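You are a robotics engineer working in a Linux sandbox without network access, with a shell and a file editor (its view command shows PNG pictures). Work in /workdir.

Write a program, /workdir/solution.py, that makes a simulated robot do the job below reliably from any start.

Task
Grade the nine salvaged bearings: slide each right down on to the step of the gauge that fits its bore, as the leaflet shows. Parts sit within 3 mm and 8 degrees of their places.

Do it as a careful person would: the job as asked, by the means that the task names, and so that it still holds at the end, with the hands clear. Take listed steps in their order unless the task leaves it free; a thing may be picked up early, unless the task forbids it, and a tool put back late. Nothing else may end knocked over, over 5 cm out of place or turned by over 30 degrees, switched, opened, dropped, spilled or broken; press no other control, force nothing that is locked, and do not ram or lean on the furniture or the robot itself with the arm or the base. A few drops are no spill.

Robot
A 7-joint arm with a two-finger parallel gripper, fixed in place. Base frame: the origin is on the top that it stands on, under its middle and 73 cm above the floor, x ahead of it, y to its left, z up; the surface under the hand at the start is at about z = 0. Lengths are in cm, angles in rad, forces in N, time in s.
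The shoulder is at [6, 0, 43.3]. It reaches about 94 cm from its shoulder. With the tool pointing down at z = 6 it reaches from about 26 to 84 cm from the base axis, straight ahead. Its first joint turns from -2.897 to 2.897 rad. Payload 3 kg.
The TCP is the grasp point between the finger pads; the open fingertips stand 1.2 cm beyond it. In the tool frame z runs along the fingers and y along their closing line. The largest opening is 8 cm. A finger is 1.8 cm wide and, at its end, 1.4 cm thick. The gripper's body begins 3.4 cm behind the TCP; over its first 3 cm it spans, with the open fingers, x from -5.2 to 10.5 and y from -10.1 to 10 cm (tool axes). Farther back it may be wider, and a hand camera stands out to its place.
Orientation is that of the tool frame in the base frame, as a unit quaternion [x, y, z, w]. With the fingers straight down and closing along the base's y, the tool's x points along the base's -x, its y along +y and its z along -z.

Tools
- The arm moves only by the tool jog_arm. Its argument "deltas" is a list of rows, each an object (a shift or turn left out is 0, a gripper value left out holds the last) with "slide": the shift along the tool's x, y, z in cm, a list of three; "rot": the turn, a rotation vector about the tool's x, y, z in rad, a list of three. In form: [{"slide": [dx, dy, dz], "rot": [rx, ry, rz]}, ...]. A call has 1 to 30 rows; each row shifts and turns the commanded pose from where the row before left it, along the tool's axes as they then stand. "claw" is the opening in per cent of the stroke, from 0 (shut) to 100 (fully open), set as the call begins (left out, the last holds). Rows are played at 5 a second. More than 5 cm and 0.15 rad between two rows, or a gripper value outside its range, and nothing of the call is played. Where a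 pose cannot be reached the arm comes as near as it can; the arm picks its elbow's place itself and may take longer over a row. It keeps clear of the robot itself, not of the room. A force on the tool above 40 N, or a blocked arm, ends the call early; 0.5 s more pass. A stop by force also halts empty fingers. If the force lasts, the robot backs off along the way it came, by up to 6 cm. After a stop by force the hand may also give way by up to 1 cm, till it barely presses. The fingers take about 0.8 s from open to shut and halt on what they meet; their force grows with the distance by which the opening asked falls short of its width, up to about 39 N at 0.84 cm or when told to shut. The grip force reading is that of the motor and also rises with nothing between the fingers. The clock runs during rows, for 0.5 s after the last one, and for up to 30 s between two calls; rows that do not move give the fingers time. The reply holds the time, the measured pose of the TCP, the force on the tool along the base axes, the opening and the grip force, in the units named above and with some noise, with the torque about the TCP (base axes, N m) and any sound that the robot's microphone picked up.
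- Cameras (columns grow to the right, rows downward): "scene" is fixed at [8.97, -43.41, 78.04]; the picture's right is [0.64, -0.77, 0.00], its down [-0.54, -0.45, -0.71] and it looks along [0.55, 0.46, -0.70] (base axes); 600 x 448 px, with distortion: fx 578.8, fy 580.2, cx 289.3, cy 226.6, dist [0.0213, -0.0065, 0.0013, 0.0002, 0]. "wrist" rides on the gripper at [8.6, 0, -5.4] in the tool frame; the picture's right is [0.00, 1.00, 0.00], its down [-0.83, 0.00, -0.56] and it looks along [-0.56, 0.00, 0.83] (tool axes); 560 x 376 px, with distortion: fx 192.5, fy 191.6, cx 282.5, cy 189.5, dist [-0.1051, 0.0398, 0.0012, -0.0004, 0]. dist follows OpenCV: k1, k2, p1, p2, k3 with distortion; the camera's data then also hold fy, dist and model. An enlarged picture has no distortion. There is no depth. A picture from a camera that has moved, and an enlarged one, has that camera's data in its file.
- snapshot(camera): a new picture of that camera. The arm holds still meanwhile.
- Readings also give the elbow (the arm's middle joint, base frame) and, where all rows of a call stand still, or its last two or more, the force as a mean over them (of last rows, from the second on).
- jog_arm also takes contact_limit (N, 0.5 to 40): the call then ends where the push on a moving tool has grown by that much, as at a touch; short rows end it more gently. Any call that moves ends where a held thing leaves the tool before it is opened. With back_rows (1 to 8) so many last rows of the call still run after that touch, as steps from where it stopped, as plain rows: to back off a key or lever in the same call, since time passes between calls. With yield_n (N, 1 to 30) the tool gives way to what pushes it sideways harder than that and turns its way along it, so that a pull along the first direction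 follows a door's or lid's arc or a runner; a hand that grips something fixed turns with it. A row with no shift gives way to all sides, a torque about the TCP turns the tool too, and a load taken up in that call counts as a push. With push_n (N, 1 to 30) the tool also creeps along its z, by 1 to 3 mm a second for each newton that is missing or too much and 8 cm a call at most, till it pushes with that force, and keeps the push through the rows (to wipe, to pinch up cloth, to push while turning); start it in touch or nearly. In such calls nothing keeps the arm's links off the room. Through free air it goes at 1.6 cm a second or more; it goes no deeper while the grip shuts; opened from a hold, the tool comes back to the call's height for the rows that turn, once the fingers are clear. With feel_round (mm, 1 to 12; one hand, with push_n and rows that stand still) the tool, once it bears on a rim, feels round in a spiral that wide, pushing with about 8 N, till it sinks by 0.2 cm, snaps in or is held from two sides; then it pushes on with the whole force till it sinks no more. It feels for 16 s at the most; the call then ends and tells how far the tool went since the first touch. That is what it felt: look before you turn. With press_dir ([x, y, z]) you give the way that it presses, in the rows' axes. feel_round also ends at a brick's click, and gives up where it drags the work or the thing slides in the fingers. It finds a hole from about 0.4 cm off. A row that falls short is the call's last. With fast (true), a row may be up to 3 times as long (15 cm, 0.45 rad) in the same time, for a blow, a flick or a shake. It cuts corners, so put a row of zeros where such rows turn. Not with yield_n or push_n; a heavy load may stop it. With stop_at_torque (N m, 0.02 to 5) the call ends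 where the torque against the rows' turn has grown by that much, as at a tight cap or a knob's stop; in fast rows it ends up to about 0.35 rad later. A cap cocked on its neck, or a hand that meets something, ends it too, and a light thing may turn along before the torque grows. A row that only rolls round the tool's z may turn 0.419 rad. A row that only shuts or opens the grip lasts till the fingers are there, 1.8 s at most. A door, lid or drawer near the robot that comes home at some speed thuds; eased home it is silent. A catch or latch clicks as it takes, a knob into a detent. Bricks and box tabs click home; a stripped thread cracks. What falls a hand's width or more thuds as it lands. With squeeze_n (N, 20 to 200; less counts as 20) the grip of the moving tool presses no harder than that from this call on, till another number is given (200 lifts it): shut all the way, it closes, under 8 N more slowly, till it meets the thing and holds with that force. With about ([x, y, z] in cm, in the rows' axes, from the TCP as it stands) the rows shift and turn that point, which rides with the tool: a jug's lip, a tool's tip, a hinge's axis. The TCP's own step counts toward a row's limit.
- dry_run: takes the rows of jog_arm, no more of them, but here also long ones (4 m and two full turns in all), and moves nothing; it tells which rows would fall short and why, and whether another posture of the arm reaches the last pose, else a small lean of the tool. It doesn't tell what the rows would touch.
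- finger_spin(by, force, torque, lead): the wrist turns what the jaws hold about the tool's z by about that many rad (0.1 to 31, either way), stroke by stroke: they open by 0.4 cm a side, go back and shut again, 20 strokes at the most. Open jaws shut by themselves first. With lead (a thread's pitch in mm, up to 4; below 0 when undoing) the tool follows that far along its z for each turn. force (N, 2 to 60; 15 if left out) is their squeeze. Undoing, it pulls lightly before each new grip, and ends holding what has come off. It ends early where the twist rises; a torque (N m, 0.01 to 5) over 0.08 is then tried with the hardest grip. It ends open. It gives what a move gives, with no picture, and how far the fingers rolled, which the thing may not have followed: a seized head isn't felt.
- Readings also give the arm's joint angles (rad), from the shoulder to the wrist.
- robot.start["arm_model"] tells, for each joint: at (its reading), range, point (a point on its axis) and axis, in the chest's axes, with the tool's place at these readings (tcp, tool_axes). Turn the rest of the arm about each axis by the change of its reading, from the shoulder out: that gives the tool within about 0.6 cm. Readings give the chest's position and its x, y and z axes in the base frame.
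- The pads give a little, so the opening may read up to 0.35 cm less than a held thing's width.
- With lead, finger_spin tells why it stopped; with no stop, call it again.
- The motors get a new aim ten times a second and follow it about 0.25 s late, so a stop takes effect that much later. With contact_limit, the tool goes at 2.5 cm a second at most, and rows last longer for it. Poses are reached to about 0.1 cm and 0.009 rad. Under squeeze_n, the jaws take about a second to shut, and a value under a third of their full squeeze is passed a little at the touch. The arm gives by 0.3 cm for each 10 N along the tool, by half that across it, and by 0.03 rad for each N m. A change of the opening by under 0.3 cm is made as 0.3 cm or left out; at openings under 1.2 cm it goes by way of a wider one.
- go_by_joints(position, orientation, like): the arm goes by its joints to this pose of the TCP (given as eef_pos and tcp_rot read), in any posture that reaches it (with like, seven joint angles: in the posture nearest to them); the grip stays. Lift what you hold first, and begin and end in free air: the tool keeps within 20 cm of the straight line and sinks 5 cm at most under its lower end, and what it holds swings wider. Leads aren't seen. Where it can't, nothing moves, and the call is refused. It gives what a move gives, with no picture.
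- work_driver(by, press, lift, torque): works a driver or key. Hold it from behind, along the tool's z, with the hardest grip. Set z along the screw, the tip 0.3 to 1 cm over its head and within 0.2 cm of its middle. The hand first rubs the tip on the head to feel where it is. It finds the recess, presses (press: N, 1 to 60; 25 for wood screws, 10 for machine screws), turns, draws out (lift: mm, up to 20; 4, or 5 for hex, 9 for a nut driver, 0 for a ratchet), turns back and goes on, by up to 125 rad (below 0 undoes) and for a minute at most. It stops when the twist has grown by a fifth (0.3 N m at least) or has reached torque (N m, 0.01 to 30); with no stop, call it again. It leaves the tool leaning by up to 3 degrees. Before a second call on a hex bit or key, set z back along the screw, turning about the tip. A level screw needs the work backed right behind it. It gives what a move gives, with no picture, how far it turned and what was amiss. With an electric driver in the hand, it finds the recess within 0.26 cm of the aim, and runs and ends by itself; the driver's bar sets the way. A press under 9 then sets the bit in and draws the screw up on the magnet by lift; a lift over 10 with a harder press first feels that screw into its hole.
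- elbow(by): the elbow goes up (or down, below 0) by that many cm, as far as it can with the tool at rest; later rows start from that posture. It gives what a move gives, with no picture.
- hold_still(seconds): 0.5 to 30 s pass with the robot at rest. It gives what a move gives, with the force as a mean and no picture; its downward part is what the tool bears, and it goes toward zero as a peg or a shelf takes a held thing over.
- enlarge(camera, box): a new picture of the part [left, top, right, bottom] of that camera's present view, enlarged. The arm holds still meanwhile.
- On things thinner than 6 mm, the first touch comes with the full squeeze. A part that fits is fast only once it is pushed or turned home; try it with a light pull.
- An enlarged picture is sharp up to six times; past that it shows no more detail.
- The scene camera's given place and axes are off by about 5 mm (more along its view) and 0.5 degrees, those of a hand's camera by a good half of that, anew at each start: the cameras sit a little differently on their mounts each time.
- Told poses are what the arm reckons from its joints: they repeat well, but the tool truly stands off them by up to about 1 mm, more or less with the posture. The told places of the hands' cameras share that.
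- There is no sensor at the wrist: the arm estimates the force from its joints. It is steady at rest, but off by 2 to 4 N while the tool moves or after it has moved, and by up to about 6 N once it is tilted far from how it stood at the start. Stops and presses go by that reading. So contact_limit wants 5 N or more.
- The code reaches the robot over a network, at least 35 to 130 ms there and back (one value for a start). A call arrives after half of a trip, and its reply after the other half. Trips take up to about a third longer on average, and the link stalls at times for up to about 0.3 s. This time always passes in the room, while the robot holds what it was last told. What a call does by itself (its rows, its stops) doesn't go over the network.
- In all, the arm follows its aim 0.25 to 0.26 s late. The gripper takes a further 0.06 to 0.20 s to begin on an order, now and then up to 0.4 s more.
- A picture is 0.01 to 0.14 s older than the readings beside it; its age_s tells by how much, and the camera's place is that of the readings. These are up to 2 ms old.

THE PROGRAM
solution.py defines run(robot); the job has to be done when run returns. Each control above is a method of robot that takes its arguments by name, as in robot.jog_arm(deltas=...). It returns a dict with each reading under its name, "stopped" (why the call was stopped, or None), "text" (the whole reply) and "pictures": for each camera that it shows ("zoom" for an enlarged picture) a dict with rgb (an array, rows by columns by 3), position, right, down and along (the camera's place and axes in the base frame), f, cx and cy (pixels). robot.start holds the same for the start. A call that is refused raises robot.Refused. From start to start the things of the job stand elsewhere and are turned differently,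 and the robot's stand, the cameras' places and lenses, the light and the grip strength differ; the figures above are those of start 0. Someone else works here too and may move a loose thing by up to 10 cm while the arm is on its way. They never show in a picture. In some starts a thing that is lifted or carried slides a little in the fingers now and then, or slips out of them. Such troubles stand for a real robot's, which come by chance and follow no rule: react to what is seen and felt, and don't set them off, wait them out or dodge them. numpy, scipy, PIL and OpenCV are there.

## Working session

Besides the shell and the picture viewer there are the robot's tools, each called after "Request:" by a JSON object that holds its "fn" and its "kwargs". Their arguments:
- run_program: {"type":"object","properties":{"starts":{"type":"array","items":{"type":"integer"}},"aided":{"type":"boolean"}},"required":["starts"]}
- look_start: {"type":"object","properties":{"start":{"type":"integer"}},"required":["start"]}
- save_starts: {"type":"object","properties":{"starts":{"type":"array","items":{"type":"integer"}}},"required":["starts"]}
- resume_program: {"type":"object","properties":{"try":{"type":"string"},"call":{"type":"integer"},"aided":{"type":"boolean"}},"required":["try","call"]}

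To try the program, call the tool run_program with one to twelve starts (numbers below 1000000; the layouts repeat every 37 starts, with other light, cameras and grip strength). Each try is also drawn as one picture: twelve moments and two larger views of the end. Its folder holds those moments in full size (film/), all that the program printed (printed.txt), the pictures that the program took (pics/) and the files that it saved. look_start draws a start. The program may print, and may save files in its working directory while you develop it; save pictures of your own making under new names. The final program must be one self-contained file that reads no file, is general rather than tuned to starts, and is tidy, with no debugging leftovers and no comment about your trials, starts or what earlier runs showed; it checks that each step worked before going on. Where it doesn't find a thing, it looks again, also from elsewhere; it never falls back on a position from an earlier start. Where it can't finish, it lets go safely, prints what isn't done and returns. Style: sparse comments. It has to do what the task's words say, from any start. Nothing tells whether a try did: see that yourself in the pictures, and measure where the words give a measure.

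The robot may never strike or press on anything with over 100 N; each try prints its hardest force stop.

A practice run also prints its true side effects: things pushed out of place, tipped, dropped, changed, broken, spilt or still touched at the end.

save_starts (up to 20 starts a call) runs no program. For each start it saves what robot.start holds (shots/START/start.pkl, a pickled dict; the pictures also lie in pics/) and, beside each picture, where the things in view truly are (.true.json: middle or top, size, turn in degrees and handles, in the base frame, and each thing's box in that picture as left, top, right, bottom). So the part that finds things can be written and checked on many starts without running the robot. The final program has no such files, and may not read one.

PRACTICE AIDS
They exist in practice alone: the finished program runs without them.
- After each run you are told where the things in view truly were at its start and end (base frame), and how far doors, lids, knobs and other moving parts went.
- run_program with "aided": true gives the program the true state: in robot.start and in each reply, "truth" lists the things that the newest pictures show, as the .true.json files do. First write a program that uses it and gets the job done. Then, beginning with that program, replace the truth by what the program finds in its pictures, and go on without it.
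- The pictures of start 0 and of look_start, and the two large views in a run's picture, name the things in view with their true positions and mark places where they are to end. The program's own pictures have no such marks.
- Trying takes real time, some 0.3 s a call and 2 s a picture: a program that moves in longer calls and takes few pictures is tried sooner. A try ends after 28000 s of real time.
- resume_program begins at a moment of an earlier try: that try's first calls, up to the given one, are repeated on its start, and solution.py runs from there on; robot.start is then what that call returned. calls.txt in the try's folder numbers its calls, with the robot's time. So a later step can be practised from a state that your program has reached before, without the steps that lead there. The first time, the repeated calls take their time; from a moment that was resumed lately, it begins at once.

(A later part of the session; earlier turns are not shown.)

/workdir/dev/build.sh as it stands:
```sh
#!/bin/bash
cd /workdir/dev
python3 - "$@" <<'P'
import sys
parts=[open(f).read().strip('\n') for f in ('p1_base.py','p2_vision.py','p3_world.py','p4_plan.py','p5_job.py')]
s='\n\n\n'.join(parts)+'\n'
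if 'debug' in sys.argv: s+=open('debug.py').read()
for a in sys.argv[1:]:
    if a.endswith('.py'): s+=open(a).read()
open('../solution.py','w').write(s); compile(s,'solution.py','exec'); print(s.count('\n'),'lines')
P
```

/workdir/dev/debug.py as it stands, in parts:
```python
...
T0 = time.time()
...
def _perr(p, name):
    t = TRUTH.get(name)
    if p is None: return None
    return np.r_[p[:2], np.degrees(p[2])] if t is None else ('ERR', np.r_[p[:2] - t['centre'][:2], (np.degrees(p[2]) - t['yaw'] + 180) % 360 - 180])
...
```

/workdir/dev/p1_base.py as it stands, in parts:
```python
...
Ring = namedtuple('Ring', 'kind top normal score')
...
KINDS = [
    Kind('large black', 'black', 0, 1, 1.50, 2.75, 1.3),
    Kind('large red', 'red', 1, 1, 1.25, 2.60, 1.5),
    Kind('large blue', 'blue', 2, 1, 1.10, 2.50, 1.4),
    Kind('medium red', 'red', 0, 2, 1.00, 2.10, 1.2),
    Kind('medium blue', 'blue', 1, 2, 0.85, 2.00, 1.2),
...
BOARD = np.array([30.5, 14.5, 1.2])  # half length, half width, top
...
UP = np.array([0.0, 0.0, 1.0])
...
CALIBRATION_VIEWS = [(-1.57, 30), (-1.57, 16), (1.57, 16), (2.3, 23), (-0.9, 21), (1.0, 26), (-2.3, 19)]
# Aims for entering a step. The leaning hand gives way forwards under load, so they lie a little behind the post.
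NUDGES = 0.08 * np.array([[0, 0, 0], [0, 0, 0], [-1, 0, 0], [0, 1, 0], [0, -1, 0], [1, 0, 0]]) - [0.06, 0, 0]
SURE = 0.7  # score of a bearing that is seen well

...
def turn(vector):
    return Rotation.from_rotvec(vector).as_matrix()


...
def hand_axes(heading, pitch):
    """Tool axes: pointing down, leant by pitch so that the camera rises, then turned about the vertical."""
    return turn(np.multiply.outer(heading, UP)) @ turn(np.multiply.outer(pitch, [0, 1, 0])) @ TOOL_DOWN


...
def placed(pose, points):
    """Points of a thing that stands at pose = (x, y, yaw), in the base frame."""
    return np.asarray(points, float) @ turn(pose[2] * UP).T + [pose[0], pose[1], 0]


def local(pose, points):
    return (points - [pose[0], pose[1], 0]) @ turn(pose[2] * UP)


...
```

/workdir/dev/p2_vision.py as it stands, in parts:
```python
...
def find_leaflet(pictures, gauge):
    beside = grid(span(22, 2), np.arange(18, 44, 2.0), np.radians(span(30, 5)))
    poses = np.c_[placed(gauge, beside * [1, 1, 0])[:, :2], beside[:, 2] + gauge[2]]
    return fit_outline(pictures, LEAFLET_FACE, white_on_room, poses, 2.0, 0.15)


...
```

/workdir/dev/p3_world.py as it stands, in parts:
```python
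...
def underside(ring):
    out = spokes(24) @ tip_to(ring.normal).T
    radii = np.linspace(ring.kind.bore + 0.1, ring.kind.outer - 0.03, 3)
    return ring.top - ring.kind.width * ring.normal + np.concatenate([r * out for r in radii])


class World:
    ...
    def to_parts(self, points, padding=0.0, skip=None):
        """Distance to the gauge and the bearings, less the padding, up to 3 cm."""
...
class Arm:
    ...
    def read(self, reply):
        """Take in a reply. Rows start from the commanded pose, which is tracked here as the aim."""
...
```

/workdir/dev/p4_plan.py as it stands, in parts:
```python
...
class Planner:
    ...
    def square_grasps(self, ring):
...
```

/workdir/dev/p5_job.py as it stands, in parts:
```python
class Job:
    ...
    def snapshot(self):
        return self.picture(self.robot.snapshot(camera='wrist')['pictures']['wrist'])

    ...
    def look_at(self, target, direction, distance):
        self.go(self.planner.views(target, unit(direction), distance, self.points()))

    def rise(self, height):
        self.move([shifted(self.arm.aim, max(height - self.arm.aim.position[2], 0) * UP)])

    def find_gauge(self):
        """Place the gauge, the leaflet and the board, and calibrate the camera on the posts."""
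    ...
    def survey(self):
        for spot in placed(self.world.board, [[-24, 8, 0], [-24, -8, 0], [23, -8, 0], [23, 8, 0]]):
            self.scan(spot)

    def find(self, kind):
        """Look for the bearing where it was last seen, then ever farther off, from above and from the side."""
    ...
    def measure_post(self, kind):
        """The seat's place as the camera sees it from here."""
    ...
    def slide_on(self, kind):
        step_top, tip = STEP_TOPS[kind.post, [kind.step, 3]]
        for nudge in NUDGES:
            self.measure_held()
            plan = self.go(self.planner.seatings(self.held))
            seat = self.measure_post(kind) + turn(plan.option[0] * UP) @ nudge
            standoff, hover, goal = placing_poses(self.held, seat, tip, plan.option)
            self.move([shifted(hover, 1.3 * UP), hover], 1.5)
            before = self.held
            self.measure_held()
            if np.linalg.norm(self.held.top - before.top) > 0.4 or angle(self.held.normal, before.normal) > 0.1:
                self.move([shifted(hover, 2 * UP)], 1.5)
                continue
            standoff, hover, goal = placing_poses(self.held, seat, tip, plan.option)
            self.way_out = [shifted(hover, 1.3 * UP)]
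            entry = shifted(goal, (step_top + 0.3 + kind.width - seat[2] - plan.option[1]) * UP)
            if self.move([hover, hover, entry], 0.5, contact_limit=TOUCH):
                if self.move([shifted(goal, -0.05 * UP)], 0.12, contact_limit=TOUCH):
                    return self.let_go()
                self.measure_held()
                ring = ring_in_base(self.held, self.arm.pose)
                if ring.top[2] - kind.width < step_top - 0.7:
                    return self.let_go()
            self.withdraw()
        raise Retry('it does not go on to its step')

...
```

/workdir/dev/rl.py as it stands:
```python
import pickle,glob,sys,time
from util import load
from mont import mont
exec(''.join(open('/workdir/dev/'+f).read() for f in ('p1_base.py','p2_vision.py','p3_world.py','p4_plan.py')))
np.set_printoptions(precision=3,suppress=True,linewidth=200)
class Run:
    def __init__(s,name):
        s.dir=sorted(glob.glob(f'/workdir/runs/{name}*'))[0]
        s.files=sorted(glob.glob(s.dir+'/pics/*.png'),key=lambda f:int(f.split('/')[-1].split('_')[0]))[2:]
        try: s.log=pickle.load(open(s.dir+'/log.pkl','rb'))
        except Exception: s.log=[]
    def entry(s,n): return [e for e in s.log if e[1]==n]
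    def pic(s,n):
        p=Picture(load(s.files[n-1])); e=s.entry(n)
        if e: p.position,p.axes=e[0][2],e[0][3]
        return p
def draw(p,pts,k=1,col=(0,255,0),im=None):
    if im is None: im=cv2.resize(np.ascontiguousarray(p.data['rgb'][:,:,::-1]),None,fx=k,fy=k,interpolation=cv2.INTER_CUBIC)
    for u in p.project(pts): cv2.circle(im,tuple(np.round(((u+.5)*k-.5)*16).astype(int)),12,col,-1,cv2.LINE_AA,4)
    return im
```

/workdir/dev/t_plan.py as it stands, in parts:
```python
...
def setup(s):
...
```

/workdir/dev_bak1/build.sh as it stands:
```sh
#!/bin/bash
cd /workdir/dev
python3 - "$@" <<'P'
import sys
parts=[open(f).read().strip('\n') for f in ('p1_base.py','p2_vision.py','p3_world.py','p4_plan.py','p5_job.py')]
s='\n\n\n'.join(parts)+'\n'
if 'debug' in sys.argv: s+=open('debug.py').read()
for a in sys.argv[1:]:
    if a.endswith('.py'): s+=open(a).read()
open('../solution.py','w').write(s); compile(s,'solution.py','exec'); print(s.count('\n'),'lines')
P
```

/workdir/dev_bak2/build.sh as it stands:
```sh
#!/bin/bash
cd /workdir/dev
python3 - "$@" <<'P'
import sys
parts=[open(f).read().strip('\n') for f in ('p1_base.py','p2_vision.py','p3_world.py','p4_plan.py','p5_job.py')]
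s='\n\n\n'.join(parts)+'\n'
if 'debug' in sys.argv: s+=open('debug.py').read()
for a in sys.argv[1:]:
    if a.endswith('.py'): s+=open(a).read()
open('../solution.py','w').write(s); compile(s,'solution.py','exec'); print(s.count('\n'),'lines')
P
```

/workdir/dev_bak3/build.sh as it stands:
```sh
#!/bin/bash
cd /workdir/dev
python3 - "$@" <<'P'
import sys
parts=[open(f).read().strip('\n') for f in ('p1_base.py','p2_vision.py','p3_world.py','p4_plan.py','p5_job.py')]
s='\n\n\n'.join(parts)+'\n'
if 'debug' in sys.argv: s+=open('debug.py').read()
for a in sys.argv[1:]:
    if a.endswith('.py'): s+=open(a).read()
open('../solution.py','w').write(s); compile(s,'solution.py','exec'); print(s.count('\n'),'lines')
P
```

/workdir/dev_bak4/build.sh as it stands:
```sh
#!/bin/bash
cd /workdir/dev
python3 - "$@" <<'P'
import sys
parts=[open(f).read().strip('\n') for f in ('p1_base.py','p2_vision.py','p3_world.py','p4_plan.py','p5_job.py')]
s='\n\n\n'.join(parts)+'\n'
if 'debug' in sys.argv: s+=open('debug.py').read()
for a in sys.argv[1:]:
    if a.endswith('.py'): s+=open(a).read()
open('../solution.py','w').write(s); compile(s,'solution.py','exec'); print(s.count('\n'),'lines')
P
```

```bash
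cd /workdir/dev; export OMP_NUM_THREADS=1 OPENBLAS_NUM_THREADS=1; grep -h -B8 SKEW /tmp/plan_?.txt | cut -c1-170; grep -h "^start" /tmp/plan_?.txt | awk '{printf $2" "}'; (timeout 900 python t_plan.py 11 12 13 14 15 16 17 30 31 32 33 34 35 36 > /tmp/plan_c.txt 2>&1 &)
cat > t_mc3.py <<'E'
from t_plan import *
rng=np.random.default_rng(int(sys.argv[1])); T0=time.time()
while time.time()-T0<480:
    s=int(rng.integers(37))
    arm,w,P=setup(s)
    ki=int(rng.choice([0,2,4,6,7,8])); k=KINDS[ki]
    for o in KINDS[:ki]: w.loose.pop(o,None); w.seated.append(o)
    w.loose.pop(k,None)
    gap=rng.choice([0.05,0.5,1.5]); x=rng.uniform(-20,20)
    p=placed(w.leaflet,[x,-9.65-k.outer-gap,0]); l=local(w.board,p)
    if (np.abs(l[:2])-BOARD[:2]).max()<k.outer: continue
    r=Ring(k,p+k.width*UP,UP,1)
    if w.to_parts(underside(r)+0.3*UP).min()<0.3: continue
    w.loose[k]=r; t=time.time()
    g=next(P.square_grasps(r),None)
    print(s,k.name,r.top,'loc',l[:2],'x %.0f gap %.1f'%(x,gap),'NONE' if g is None else ('%.1f'%g.cost,np.degrees(g.option[:2]-[w.leaflet[2],0]).round()),'%.0fs'%(time.time()-t),flush=True)
E
timeout 560 python t_mc3.py 1
```

```text
   small black  [81.   9.   2.1] tilt  0 grasp#0 1.4 [-180.   10.] 0.0 S 46 | place#0 ('0.4', -345, 0.0) S 39 maxz 13 miny 1 t 3.5 0.4 0.1 0.3
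   small red    [38.1  5.2  2. ] tilt  0 grasp#0 0.5 [15. 35.] 0.0 S 12 | place#0 ('0.8', -405, 0.0) S 14 maxz 15 miny -3 t 2.9 0.3 0.2 0.3
start 3 gauge [32.9  42.1   0.79]
   large black  [43.3 63.   2.5] tilt  0 grasp#0 1.9 [-45.  45.] 0.0 S 14 | place#0 ('1.3', 90, 0.0) S 28 maxz 13 miny 7 t 10.0 0.2 0.3 0.4
   large red    [15.6 22.6  2.7] tilt  0 grasp#0 1.3 [90. 45.] 1.0 S 11 | place#0 ('0.9', 90, 0.0) S 13 maxz 18 miny 3 t 5.8 0.2 0.3 0.3
   large blue   [57.1 44.9  2.6] tilt  0 grasp#0 1.1 [120.  45.] 0.0 S 11 | place#0 ('0.4', 45, 0.0) S 7 maxz 13 miny -10 t 3.5 0.3 0.2 0.2
   medium red   [54.4 61.5  2.4] tilt  0 grasp#0 1.3 [-135.   20.] 0.0 S 28 | place#0 ('0.5', 15, 0.0) S 34 maxz 19 miny 0 t 3.8 0.2 0.2 0.6
   medium blue  [18.  33.9  2.4] tilt  0 grasp#0 1.2 [60. 15.] 0.0 S 9 | place#0 ('0.2', 15, 0.0) S 13 maxz 21 miny 4 t 3.5 0.4 0.2 0.4
   medium black SKEW 2 3.7665020994374325 [75.  45.   0.   0.  -7.5] 0.2267138087867931 20.850196838378906
0 1 2 3 4 5 6 7 8 9 10 11 18 19 20 21 22 23 24 25 26 27 28 29 30 35 small black [38.95 27.78  0.9 ] loc [-0.83 17.15] x -8 gap 1.5 ('1.0', array([-85.,  35.])) 3s
32 medium blue [40.87 22.35  1.2 ] loc [-17.13  17.35] x -4 gap 0.1 ('2.4', array([-91.,  35.])) 4s
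32 small black [37.72 21.33  0.9 ] loc [-20.28  16.33] x -7 gap 1.5 ('1.8', array([-76.,  35.])) 4s
4 medium blue [58.65 17.08  1.2 ] loc [ 5.65 17.08] x -4 gap 1.5 ('1.4', array([-76.,  35.])) 4s
4 small red [52.98 19.24  0.8 ] loc [-0.02 19.24] x -10 gap 0.1 ('4.1', array([-91.,  35.])) 9s
0 small black [51.24 23.12  0.9 ] loc [-6.76 18.12] x -1 gap 0.1 ('4.1', array([-84.,  35.])) 9s
10 large black [81.78 27.78  1.3 ] loc [23.78 22.78] x 18 gap 1.5 ('3.0', array([-119.,   45.])) 4s
3 small black [16.66 48.77  0.9 ] loc [-6.77 17.7 ] x -9 gap 0.1 ('4.1', array([-85.,  35.])) 8s
20 small black [79.83 32.16  0.9 ] loc [16.83 22.16] x 19 gap 0.1 NONE 4s
15 small blue [71.22 25.51  1.  ] loc [13.22 20.26] x 5 gap 0.1 ('3.6', array([-455.,   35.])) 6s
4 medium blue [67.05 17.23  1.2 ] loc [14.05 17.23] x 5 gap 1.5 ('1.3', array([-76.,  30.])) 4s
28 small red [54.75 23.4   0.8 ] loc [-8.25 18.4 ] x 1 gap 0.5 ('4.2', array([-82.,  35.])) 10s
1 small red [41.08 23.5   0.8 ] loc [-16.92  18.5 ] x -18 gap 0.5 ('3.6', array([-93.,  35.])) 7s
16 small blue [ 54.6  -16.75   1.  ] loc [-2.51 16.74] x 4 gap 1.5 ('1.9', array([-84.,  35.])) 4s
31 small black [73.98 31.6   0.9 ] loc [15.98 21.35] x 14 gap 0.1 ('3.6', array([-86.,  35.])) 5s
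2 small black [56.31 26.67  0.9 ] loc [-7.44 18.3 ] x -12 gap 1.5 ('1.8', array([-85.,  35.])) 5s
29 small blue [31.59 17.87  1.  ] loc [-21.41  17.87] x -12 gap 1.5 ('1.9', array([-85.,  35.])) 4s
31 small red [59.75 27.66  0.8 ] loc [ 1.75 17.41] x -1 gap 1.5 ('1.6', array([-86.,  35.])) 4s
22 large blue [59.89 27.53  1.4 ] loc [ 1.89 17.53] x 6 gap 1.5 ('1.9', array([-69.,  40.])) 6s
36 large blue [52.5 18.5  1.4] loc [-0.63 18.87] x 6 gap 0.5 ('2.3', array([-90.,  40.])) 5s
7 small red [37.49 71.22  0.8 ] loc [18.88 18.85] x 19 gap 1.5 ('1.9', array([-93.,  35.])) 3s
17 small black [ 8.21 48.48  0.9 ] loc [ 0.48 16.79] x 4 gap 0.5 ('2.8', array([-96.,  35.])) 4s
24 small red [50.9  41.78  0.8 ] loc [17.53 18.6 ] x 15 gap 1.5 ('1.2', array([-88.,  35.])) 3s
2 small blue [79.41 26.01  1.  ] loc [15.66 17.63] x 11 gap 0.1 ('4.0', array([-85.,  35.])) 4s
9 small red [ 55.86 -31.95   0.8 ] loc [14.08 21.87] x 13 gap 0.1 NONE 7s
11 large black [47.83 -5.32  1.3 ] loc [-15.38  20.04] x -13 gap 1.5 ('2.3', array([-63.,  40.])) 6s
1 small black [54.49 23.    0.9 ] loc [-3.51 18.  ] x -4 gap 1.5 ('1.6', array([-78.,  35.])) 4s
6 small blue [ 58.88 -20.94   1.  ] loc [-1.54 16.87] x -10 gap 0.1 ('3.5', array([-93.,  35.])) 7s
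20 medium blue [66.56 29.67  1.2 ] loc [ 3.56 19.67] x 5 gap 0.5 ('1.9', array([-97.,  35.])) 4s
3 small black [27.31 63.2   0.9 ] loc [10.97 20.37] x 9 gap 0.5 ('2.5', array([-85.,  35.])) 5s
18 small blue [ 62.51 -32.5    1.  ] loc [14.15 16.21] x 15 gap 0.1 ('3.4', array([-86.,  35.])) 6s
15 large blue [78.77 24.77  1.4 ] loc [20.77 19.52] x 12 gap 0.5 ('2.4', array([-455.,   40.])) 4s
9 medium blue [ 34.53 -17.98   1.2 ] loc [-10.88  16.67] x -12 gap 1.5 ('1.8', array([-82.,  35.])) 4s
20 small black [51.12 27.38  0.9 ] loc [-11.88  17.38] x -10 gap 1.5 ('1.7', array([-82.,  35.])) 4s
5 large blue [57.37 21.91  1.4 ] loc [-1.13 17.29] x -10 gap 0.1 ('2.3', array([-82.,  40.])) 5s
2 small red [76.51 25.21  0.8 ] loc [12.76 16.83] x 8 gap 1.5 ('1.6', array([-85.,  35.])) 3s
28 large black [50.33 22.91  1.3 ] loc [-12.67  17.91] x -3 gap 0.1 ('2.6', array([-97.,  40.])) 5s
13 medium blue [54.66 27.98  1.2 ] loc [-5.09 18.6 ] x -2 gap 0.5 ('2.3', array([-96.,  40.])) 4s
8 small blue [63.06 19.17  1.  ] loc [ 9.81 19.3 ] x 9 gap 0.5 ('1.9', array([-92.,  35.])) 4s
31 small blue [58.72 28.07  1.  ] loc [ 0.72 17.82] x -2 gap 0.5 ('2.2', array([-86.,  35.])) 4s
4 medium blue [55.07 18.47  1.2 ] loc [ 2.07 18.47] x -7 gap 0.1 ('2.1', array([-91.,  35.])) 3s
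26 large blue [66.5  17.48  1.4 ] loc [13.5  17.48] x 19 gap 1.5 ('1.5', array([-61.,  40.])) 3s
22 small red [53.95 27.9   0.8 ] loc [-4.05 17.9 ] x 0 gap 1.5 ('1.7', array([-84.,  35.])) 3s
20 large black [49.89 27.44  1.3 ] loc [-13.11  17.44] x -11 gap 0.1 ('4.7', array([-97.,  40.])) 11s
10 small black [73.99 27.13  0.9 ] loc [15.99 22.13] x 11 gap 1.5 ('1.2', array([-89.,  35.])) 3s
10 small black [49.7 22.1  0.9] loc [-8.3 17.1] x -14 gap 0.5 ('2.0', array([-89.,  35.])) 4s
3 small red [17.2  49.28  0.8 ] loc [-6.02 17.68] x -8 gap 0.5 ('3.6', array([-85.,  35.])) 7s
35 small black [40.8  30.42  0.9 ] loc [ 2.35 17.71] x -4 gap 1.5 ('1.0', array([-85.,  35.])) 3s
6 small red [ 76.35 -36.13   0.8 ] loc [21.55 18.48] x 14 gap 0.1 NONE 4s
36 small black [47.79 18.48  0.9 ] loc [-5.34 18.85] x 1 gap 1.5 ('1.8', array([-75.,  35.])) 4s
19 large blue [68.68 26.68  1.4 ] loc [15.68 21.68] x 18 gap 0.1 ('1.8', array([-85.,  40.])) 4s
14 small red [51.66 47.64  0.8 ] loc [22.2 22.2] x 20 gap 0.1 ('4.4', array([-83.,  50.])) 6s
24 small black [43.97 34.91  0.9 ] loc [ 7.76 18.64] x 6 gap 1.5 ('1.3', array([-88.,  35.])) 4s
13 small blue [51.78 28.84  1.  ] loc [-7.97 19.46] x -5 gap 0.5 ('3.1', array([-96.,  40.])) 6s
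26 small blue [47.34 19.5   1.  ] loc [-5.66 19.5 ] x -0 gap 0.1 ('3.1', array([-91.,  35.])) 6s
0 small blue [43.13 22.42  1.  ] loc [-14.87  17.42] x -9 gap 1.5 ('1.6', array([-84.,  35.])) 4s
19 small black [39.91 21.33  0.9 ] loc [-13.09  16.33] x -12 gap 1.5 ('1.6', array([-85.,  35.])) 4s
16 medium blue [39.9  1.   1.2] loc [-25.46  18.89] x -19 gap 1.5 ('2.1', array([-69.,  35.])) 4s
29 large blue [34.42 17.73  1.4 ] loc [-18.58  17.73] x -10 gap 0.5 ('5.4', array([-70.,  30.])) 9s
36 large blue [51.16 17.49  1.4 ] loc [-1.97 17.87] x 4 gap 1.5 ('2.1', array([-75.,  40.])) 5s
8 small black [48.55 17.77  0.9 ] loc [-4.7  17.89] x -5 gap 1.5 ('1.5', array([-77.,  35.])) 4s
4 medium blue [61.6  18.14  1.2 ] loc [ 8.6  18.14] x -1 gap 0.5 ('1.6', array([-91.,  35.])) 4s
13 small black [45.58 30.37  0.9 ] loc [-14.17  21.  ] x -11 gap 0.1 ('4.6', array([-96.,  40.])) 10s
5 small blue [78.46 25.41  1.  ] loc [19.96 20.78] x 12 gap 0.1 ('3.9', array([-97.,  35.])) 5s
14 small blue [49.28 43.07  1.  ] loc [17.29 20.65] x 14 gap 0.5 ('2.3', array([-83.,  35.])) 4s
6 small black [ 59.69 -21.54   0.9 ] loc [-0.54 17.02] x -8 gap 0.1 ('3.7', array([-93.,  35.])) 8s
19 large black [53.16 22.32  1.3 ] loc [ 0.16 17.32] x 2 gap 1.5 ('2.2', array([-85.,  40.])) 7s
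35 small blue [44.01 34.84  1.  ] loc [ 7.75 18.56] x 1 gap 1.5 ('0.9', array([-85.,  35.])) 3s
1 medium blue [61.47 22.92  1.2 ] loc [ 3.47 17.92] x 3 gap 1.5 ('1.5', array([-78.,  35.])) 4s
35 small black [34.28 22.85  0.9 ] loc [-7.62 16.97] x -14 gap 0.5 ('2.2', array([-85.,  35.])) 4s
25 small black [40.02 27.    0.9 ] loc [-18.11  17.  ] x -15 gap 1.5 ('1.9', array([-86.,  35.])) 4s
27 large blue [ 56.9  -18.39   1.4 ] loc [ 0.27 17.2 ] x -2 gap 0.5 ('2.1', array([-78.,  40.])) 5s
19 small red [69.23 26.62  0.8 ] loc [16.23 21.62] x 18 gap 1.5 ('1.3', array([-85.,  35.])) 3s
8 small black [67.8  19.44  0.9 ] loc [14.55 19.56] x 14 gap 0.5 ('2.1', array([-92.,  35.])) 5s
24 medium blue [26.2  17.66  1.2 ] loc [-17.    19.01] x -19 gap 1.5 ('1.7', array([-73.,  40.])) 3s
13 small red [47.06 29.99  0.8 ] loc [-12.69  20.61] x -10 gap 0.5 ('4.3', array([-96.,  40.])) 10s
24 large blue [28.74 19.34  1.4 ] loc [-14.01  18.4 ] x -16 gap 1.5 ('1.7', array([-73.,  40.])) 4s
10 small black [69.41 25.98  0.9 ] loc [11.41 20.98] x 6 gap 1.5 ('1.2', array([-74.,  35.])) 3s
2 small blue [65.87 26.74  1.  ] loc [ 2.12 18.37] x -3 gap 0.5 ('2.5', array([-85.,  35.])) 5s
1 small black [44.91 22.43  0.9 ] loc [-13.09  17.43] x -14 gap 1.5 ('1.7', array([-78.,  35.])) 4s
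9 medium blue [ 31.84 -14.     1.2 ] loc [-15.6   17.57] x -17 gap 0.1 ('3.6', array([-97.,  35.])) 5s
0 large blue [48.33 22.42  1.4 ] loc [-9.67 17.42] x -3 gap 0.1 ('2.2', array([-84.,  40.])) 5s
1 medium blue [51.34 22.31  1.2 ] loc [-6.66 17.31] x -7 gap 1.5 ('1.7', array([-78.,  35.])) 4s
32 small blue [57.54 23.11  1.  ] loc [-0.46 18.11] x 13 gap 0.1 ('3.2', array([-91.,  35.])) 6s
3 small black [19.24 49.93  0.9 ] loc [-4.12 16.7 ] x -6 gap 1.5 ('1.7', array([-85.,  35.])) 4s
```

```bash
cd /workdir/runs; grep -l "laid flat" 01[678]_*/printed.txt; grep -v EXTRA 020_start47/printed.txt | grep -A42 "NOTE pick small red" | cut -c1-175; echo ======; grep -v EXTRA 020_start48/printed.txt | grep -A22 "NOTE pick small red" | cut -c1-175; echo =====;  grep -v EXTRA 020_start60/printed.txt | grep -A36 "NOTE pick medium black local . -8" | cut -c1-175
```

```text
018_start40/printed.txt
   NOTE pick small red local [3.78 0.92 3.15] tilt 0 score 0.91
  [1513 15.5] go: cost 7.1 opt [-165.    -10.      0.   -128.92] at [62.41  5.23 12.05] q [-0.19  0.67  0.28  1.98 -0.33  0.7  -3.09] plan-q [-0.29  0.02  0.29 -0.   -0.29  0.
  [1515 1.0] find_rings: #96 doubt
        small red 0.83 c [61.83  7.42  3.23] tilt 0.4 ERR [0.03 0.02 0.03]/0
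  [1530 0.7] find_rings: #97 doubt
        small red 0.91 c [62.28  5.14 10.92] tilt 2.7 ERR [0.08 0.04 0.02]/3
  [1530 0.7] measure_held: top [-0.01  0.01  0.78] pitch -10.2 roll -2.7 w 2.28
  [1533 0.3] go: cost 0.2 opt [-180.    0.] at [60.18  7.   12.67] q [-0.21  0.62  0.31  2.06 -0.2   0.66 -2.92] plan-q [-0.3   0.03  0.29 -0.   -0.29  0.01  0.19]
  [1535 0.1] locate_post: #98 post 2 shift [ 0.03 -0.    0.03] score 0.80
  [1540 0.7] find_rings: #99 doubt
        small red 0.89 c [66.67  6.99 10.19] tilt 0.1 ERR [ 0.07 -0.01 -0.01]/0
  [1540 0.7] measure_held: top [-0.01  0.01  0.78] pitch -10.2 roll -2.7 w 2.28
    STOP jog_arm stopped in row 8: the force on the tool changed by as much as was asked; the commanded pos [66.75, 6.96, 10.41] [-0.9, -0.1, 1.5] 2.28
  [1554 1.1] find_rings: #100 doubt
        small red 0.90 c [66.64  7.    9.25] tilt 0.3 ERR [ 0.04  0.   -0.05]/0
  [1554 1.1] measure_held: top [-0.01  0.01  0.78] pitch -9.9 roll -2.7 w 2.28
  [1563 1.2] find_rings: #101 doubt
        small red 0.90 c [66.66  7.01 11.48] tilt 0.3 ERR [ 0.06  0.01 -0.02]/0
  [1563 1.2] measure_held: top [-0.01  0.01  0.78] pitch -9.9 roll -2.7 w 2.28
  [1567 0.4] go: cost 0.2 opt [-180.    0.] at [60.16  7.   12.64] q [-0.2   0.62  0.3   2.07 -0.2   0.65 -2.92] plan-q [-0.3   0.03  0.28 -0.   -0.29  0.    0.19]
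  [1569 0.1] locate_post: #102 post 2 shift [ 0.02 -0.01  0.02] score 0.83
  [1574 0.9] find_rings: #103 doubt
        small red 0.90 c [66.63  6.99 10.2 ] tilt 0.1 ERR [ 0.03 -0.01  0.  ]/0
  [1574 0.9] measure_held: top [-0.01  0.01  0.78] pitch -9.9 roll -2.7 w 2.28
    STOP jog_arm stopped in row 10: the force on the tool changed by as much as was asked; the commanded po [66.78, 6.92, 10.27] [1.6, 0.0, 0.3] 2.28
  [1586 0.7] find_rings: #104 doubt
        small red 0.88 c [66.63  6.98  9.17] tilt 7.4 ERR [ 0.03 -0.02 -0.03]/8
  [1586 0.7] measure_held: top [0.01 0.01 0.74] pitch -2.6 roll -2.3 w 2.28
  [1592 0.9] find_rings: #105 doubt
        small red 0.91 c [66.56  7.12 11.62] tilt 7.5 ERR [0.06 0.02 0.02]/8
  [1592 0.9] measure_held: top [0.01 0.01 0.74] pitch -2.6 roll -2.3 w 2.28
  [1596 0.3] go: cost 0.3 opt [-180.    0.] at [60.1   6.92 12.64] q [-0.2   0.59  0.29  2.17 -0.28  0.47 -2.85] plan-q [-0.3   0.03  0.27 -0.01 -0.35  0.02  0.25]
  [1598 0.1] locate_post: #106 post 2 shift [0.   0.01 0.03] score 0.79
  [1603 0.6] find_rings: #107 doubt
        small red 0.91 c [66.7   7.07 10.17] tilt 0.1 ERR [-0.   -0.03 -0.03]/0
  [1603 0.6] measure_held: top [0.01 0.01 0.75] pitch -2.5 roll -2.4 w 2.28
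    STOP jog_arm stopped in row 8: the force on the tool changed by as much as was asked; the commanded pos [66.75, 6.95, 10.43] [0.6, 1.4, 0.0] 2.28
  [1615 0.8] find_rings: #108 doubt
        small red 0.87 c [66.7   7.    9.35] tilt 6.5 ERR [ 0.   -0.    0.05]/7
  [1615 0.8] measure_held: top [0.03 0.01 0.72] pitch 4.1 roll -1.9 w 2.28
  [1621 0.8] find_rings: #109 doubt
        small red 0.86 c [66.61  7.05 11.53] tilt 6.5 ERR [0.01 0.05 0.03]/7
  [1621 0.8] measure_held: top [0.03 0.01 0.72] pitch 4.0 roll -2.0 w 2.28
======
   NOTE pick small red local [ 3.85 -0.74  3.27] tilt 0 score 0.90
  [1335 15.9] go: cost 4.6 opt [135. -10.   0.   0.] at [ 47.85 -32.63  12.16] q [-1.    0.61  0.31  2.12 -0.27  0.63 -2.84] plan-q [-0.32  0.03  0.3  -0.01 -0.3   0.02  0.2 ]
  [1340 1.4] find_rings: #88 doubt
        small red 0.86 c [ 47.78 -32.66   3.24] tilt 0.4 ERR [-0.02 -0.06  0.04]/0
  [1352 0.8] find_rings: #89 doubt
        small red 0.92 c [ 47.78 -32.68  10.9 ] tilt 0.5 ERR [-0.02 -0.08 -0.  ]/1
  [1352 0.9] measure_held: top [0.18 0.03 0.76] pitch -10.1 roll -0.2 w 2.28
  [1356 0.3] go: cost 0.2 opt [135.   0.] at [ 47.44 -30.36  12.71] q [-0.99  0.56  0.33  2.19 -0.28  0.61 -2.81] plan-q [-0.35  0.03  0.32 -0.01 -0.32  0.02  0.22]
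  [1357 0.1] locate_post: #90 post 2 shift [-0.06 -0.04  0.05] score 0.82
  [1364 1.0] find_rings: #91 doubt
        small red 0.90 c [ 52.01 -35.17  10.19] tilt 0.3 ERR [ 0.01 -0.17 -0.01]/0
  [1364 1.0] measure_held: top [0.18 0.03 0.76] pitch -10.1 roll -0.2 w 2.28
    STOP jog_arm stopped in row 10: the force on the tool changed by as much as was asked; the commanded po [52.01, -35.12, 10.34] [0.6, -1.1, -0.3] 2.28
  [1376 0.7] find_rings: #92 doubt
        small red 0.87 c [ 52.01 -35.15   9.19] tilt 4.6 ERR [ 0.01 -0.15 -0.01]/5
  [1376 0.8] measure_held: top [0.19 0.03 0.73] pitch -5.3 roll -0.1 w 2.28
  [1381 1.1] find_rings: #93 doubt
        small red 0.88 c [ 52.03 -35.1   11.54] tilt 5.1 ERR [ 0.03 -0.1   0.04]/5
  [1381 1.1] measure_held: top [0.2  0.03 0.73] pitch -5.3 roll -0.1 w 2.28
  [1385 0.4] go: cost 0.2 opt [135.   0.] at [ 47.34 -30.36  12.69] q [-0.99  0.55  0.31  2.24 -0.32  0.5  -2.78] plan-q [-0.35  0.03  0.31 -0.02 -0.34  0.04  0.23]
  [1386 0.1] locate_post: #94 post 2 shift [-0.06 -0.06  0.05] score 0.80
  [1391 0.7] find_rings: #95 doubt
        small red 0.87 c [ 52.   -35.18  10.24] tilt 0.2 ERR [ 0.   -0.08  0.04]/0
=====
   NOTE pick medium black local [ -8.21 -11.9    3.02] tilt 90 score 0.85
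  [1191 3.7] go: cost 2.7 opt [-165.   65.    0.    0.] at [39.9  31.67 10.82] q [ 0.36  0.58  0.3   2.21  0.14  0.74 -2.81] plan-q [-0.25  0.02  0.24  0.01 -0.2  -0.03  0.14]
  [1201 4.3] find_rings: #65 doubt
        medium black 0.91 c [39.16 31.37  2.96] tilt 90.3 ERR [ 0.06 -0.03  0.06]/90
        small blue 0.58 c [28.27 24.44  1.64] tilt 0.7 ERR [ 0.07  0.04 -0.06]/0
        small red 0.73 c [21.1  32.2   1.03] tilt 1.1 ERR [-1.2   0.   -0.57]/0
        small black 0.60 c [41.18 31.79  4.13] tilt 5.4 ERR [-17.22 -26.21   2.43]/0
  [1229 5.6] go: cost 3.5 opt [-165.   75.    0.    0.] at [39.87 31.52 10.81] q [ 0.39  0.53  0.29  2.34  0.1   0.5  -2.77] plan-q [-0.24  0.02  0.21  0.01 -0.22 -0.02  0.15]
  [1237 2.2] find_rings: #66 doubt
        medium black 0.91 c [39.14 31.38  2.97] tilt 90.1 ERR [ 0.04 -0.02  0.07]/90
        small black 0.61 c [41.2  31.77  4.41] tilt 7.0 ERR [-17.2  -26.23   2.71]/0
  [1253 0.9] find_rings: #67 doubt
        medium black 0.90 c [39.07 31.37 10.79] tilt 89.8 ERR [ 0.07 -0.03 -0.01]/90
  [1253 1.0] measure_held: top [-0.23  0.    0.08] pitch 74.7 roll -0.1 w 3.40
  [1269 0.6] go: cost 2.6 opt [-45.   0.] at [46.92 47.18 12.56] q [ 0.8   1.05 -0.31  1.54  1.45  1.64  0.53] plan-q [ 0.41  0.02 -0.51 -0.02  0.37  0.28 -0.07]
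  [1271 0.1] locate_post: #68 post 2 shift [ 0.04 -0.   -0.02] score 0.88
  [1277 0.9] find_rings: #69 doubt
        medium black 0.96 c [42.08 52.11 10.34] tilt 0.0 ERR [0.08 0.01 0.04]/180
  [1277 0.9] measure_held: top [-0.24  0.    0.08] pitch 75.0 roll 0.1 w 3.40
    STOP jog_arm stopped in row 7: the force on the tool changed by as much as was asked; the commanded pos [42.17, 52.0, 8.68] [-0.9, -2.3, 1.7] 3.4
  [1292 0.8] find_rings: #70 doubt
        medium black 0.96 c [42.15 52.02  7.9 ] tilt 0.1 ERR [ 0.05  0.02 -0.  ]/180
  [1292 0.8] measure_held: top [-0.24  0.    0.08] pitch 75.0 roll 0.1 w 3.40
  [1302 1.0] find_rings: #71 doubt
        medium black 0.96 c [42.01 52.07 11.64] tilt 0.1 ERR [ 0.01 -0.03  0.04]/180
  [1302 1.1] measure_held: top [-0.24  0.    0.08] pitch 75.0 roll 0.2 w 3.40
  [1307 0.6] go: cost 2.2 opt [-45.   0.] at [47.03 47.14 12.5 ] q [ 0.76  1.05 -0.27  1.53  1.43  1.63  0.52] plan-q [ 0.38  0.01 -0.48 -0.02  0.34  0.27 -0.07]
  [1309 0.1] locate_post: #72 post 2 shift [ 0.04 -0.01 -0.03] score 0.91
  [1315 0.9] find_rings: #73 doubt
        medium black 0.96 c [42.09 52.09 10.36] tilt 0.4 ERR [ 0.09 -0.01 -0.04]/180
  [1315 0.9] measure_held: top [-0.24  0.    0.08] pitch 75.0 roll 0.2 w 3.40
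    STOP jog_arm stopped in row 9: the force on the tool changed by as much as was asked; the commanded pos [42.16, 52.02, 8.68] [-0.8, -0.8, 0.3] 3.4
  [1330 0.9] find_rings: #74 doubt
        medium black 0.96 c [42.16 52.04  7.9 ] tilt 0.6 ERR [ 0.06  0.04 -0.  ]/179
  [1330 0.9] measure_held: top [-0.22  0.01  0.07] pitch 75.1 roll 0.7 w 3.40
  [1339 0.9] find_rings: #75 doubt
        medium black 0.95 c [42.05 51.99 11.64] tilt 0.2 ERR [ 0.05 -0.01  0.04]/180
```

```bash
cd /workdir/dev; python - <<'E'
def sub(f,a,b,n=1):
    s=open(f).read(); assert s.count(a)==n,(f,a,s.count(a)); open(f,'w').write(s.replace(a,b))
sub('p1_base.py','''# Aims for entering a step. The leaning hand gives way forwards under load, so they lie a little behind the post.
NUDGES = 0.08 * np.array([[0, 0, 0], [0, 0, 0], [-1, 0, 0], [0, 1, 0], [0, -1, 0], [1, 0, 0]]) - [0.06, 0, 0]
''','''# Offsets from the post's axis for the successive attempts to enter a step.
NUDGES = 0.08 * np.array([[0, 0, 0], [0, 0, 0], [-1, 0, 0], [1, 0, 0], [0, 1, 0], [0, -1, 0]])
''')
sub('p5_job.py','''            seat = self.measure_post(kind) + turn(plan.option[0] * UP) @ nudge
''','''            # Under load the hand gives way along its fingers, which shifts a leaning hand sideways.
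            fingers = plan.poses[-1].axes[:, 2]
            seat = self.measure_post(kind) + turn(plan.option[0] * UP) @ nudge - 0.13 * fingers[2] * fingers * [1, 1, 0]
''')
E
python - <<'E'
exec(open('/workdir/dev/rl.py').read().replace("from util import load","").replace("from mont import mont",""))
for p in (-10,0,20,35,45,75):
    f=hand_axes(0.0,np.radians(p))[:,2]; print(p,-0.13*f[2]*f*[1,1,0])
E
grep -c start /tmp/plan_c.txt; grep -hE "NO |SKEW|Error|grasp#[1-9]|place#[1-9]" /tmp/plan_c.txt | cut -c1-200; ./build.sh debug x_drop.py
```

```text
-10 [ 0.022  0.    -0.   ]
0 [ 0.  0. -0.]
20 [-0.042  0.    -0.   ]
35 [-0.061  0.    -0.   ]
45 [-0.065  0.    -0.   ]
75 [-0.033  0.    -0.   ]
11
1461 lines
```

```bash
cd /workdir/dev; cat > x_lost.py <<'E'

_note = Job.note_rings
def note_rings(self, picture):
    return {}
def jrun(self):
    self.rise(38)
    start = self.robot.start
    self.robot.start = dict(start, pictures={})
    self.find_gauge()
    self.survey()
    Job.note_rings = note_rings
    k = KINDS[8]; del self.world.loose[k]
    self.world.last_seen[k] = placed(self.world.gauge, [10, 8, 0])
    try: self.find(k)
    except Lost: print('NOTE search over')
    Job.note_rings = _note
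    self.look_at(placed(self.world.gauge, [0, 22, 12]), turn(self.world.gauge[2] * UP) @ [0, -0.7, 1], 38)
    print('NOTE leaflet', _perr(self.world.leaflet, 'leaflet'), find_leaflet([self.snapshot()], self.world.gauge))
Job.run = jrun
E
./build.sh debug x_lost.py
```

```text
1452 lines
```

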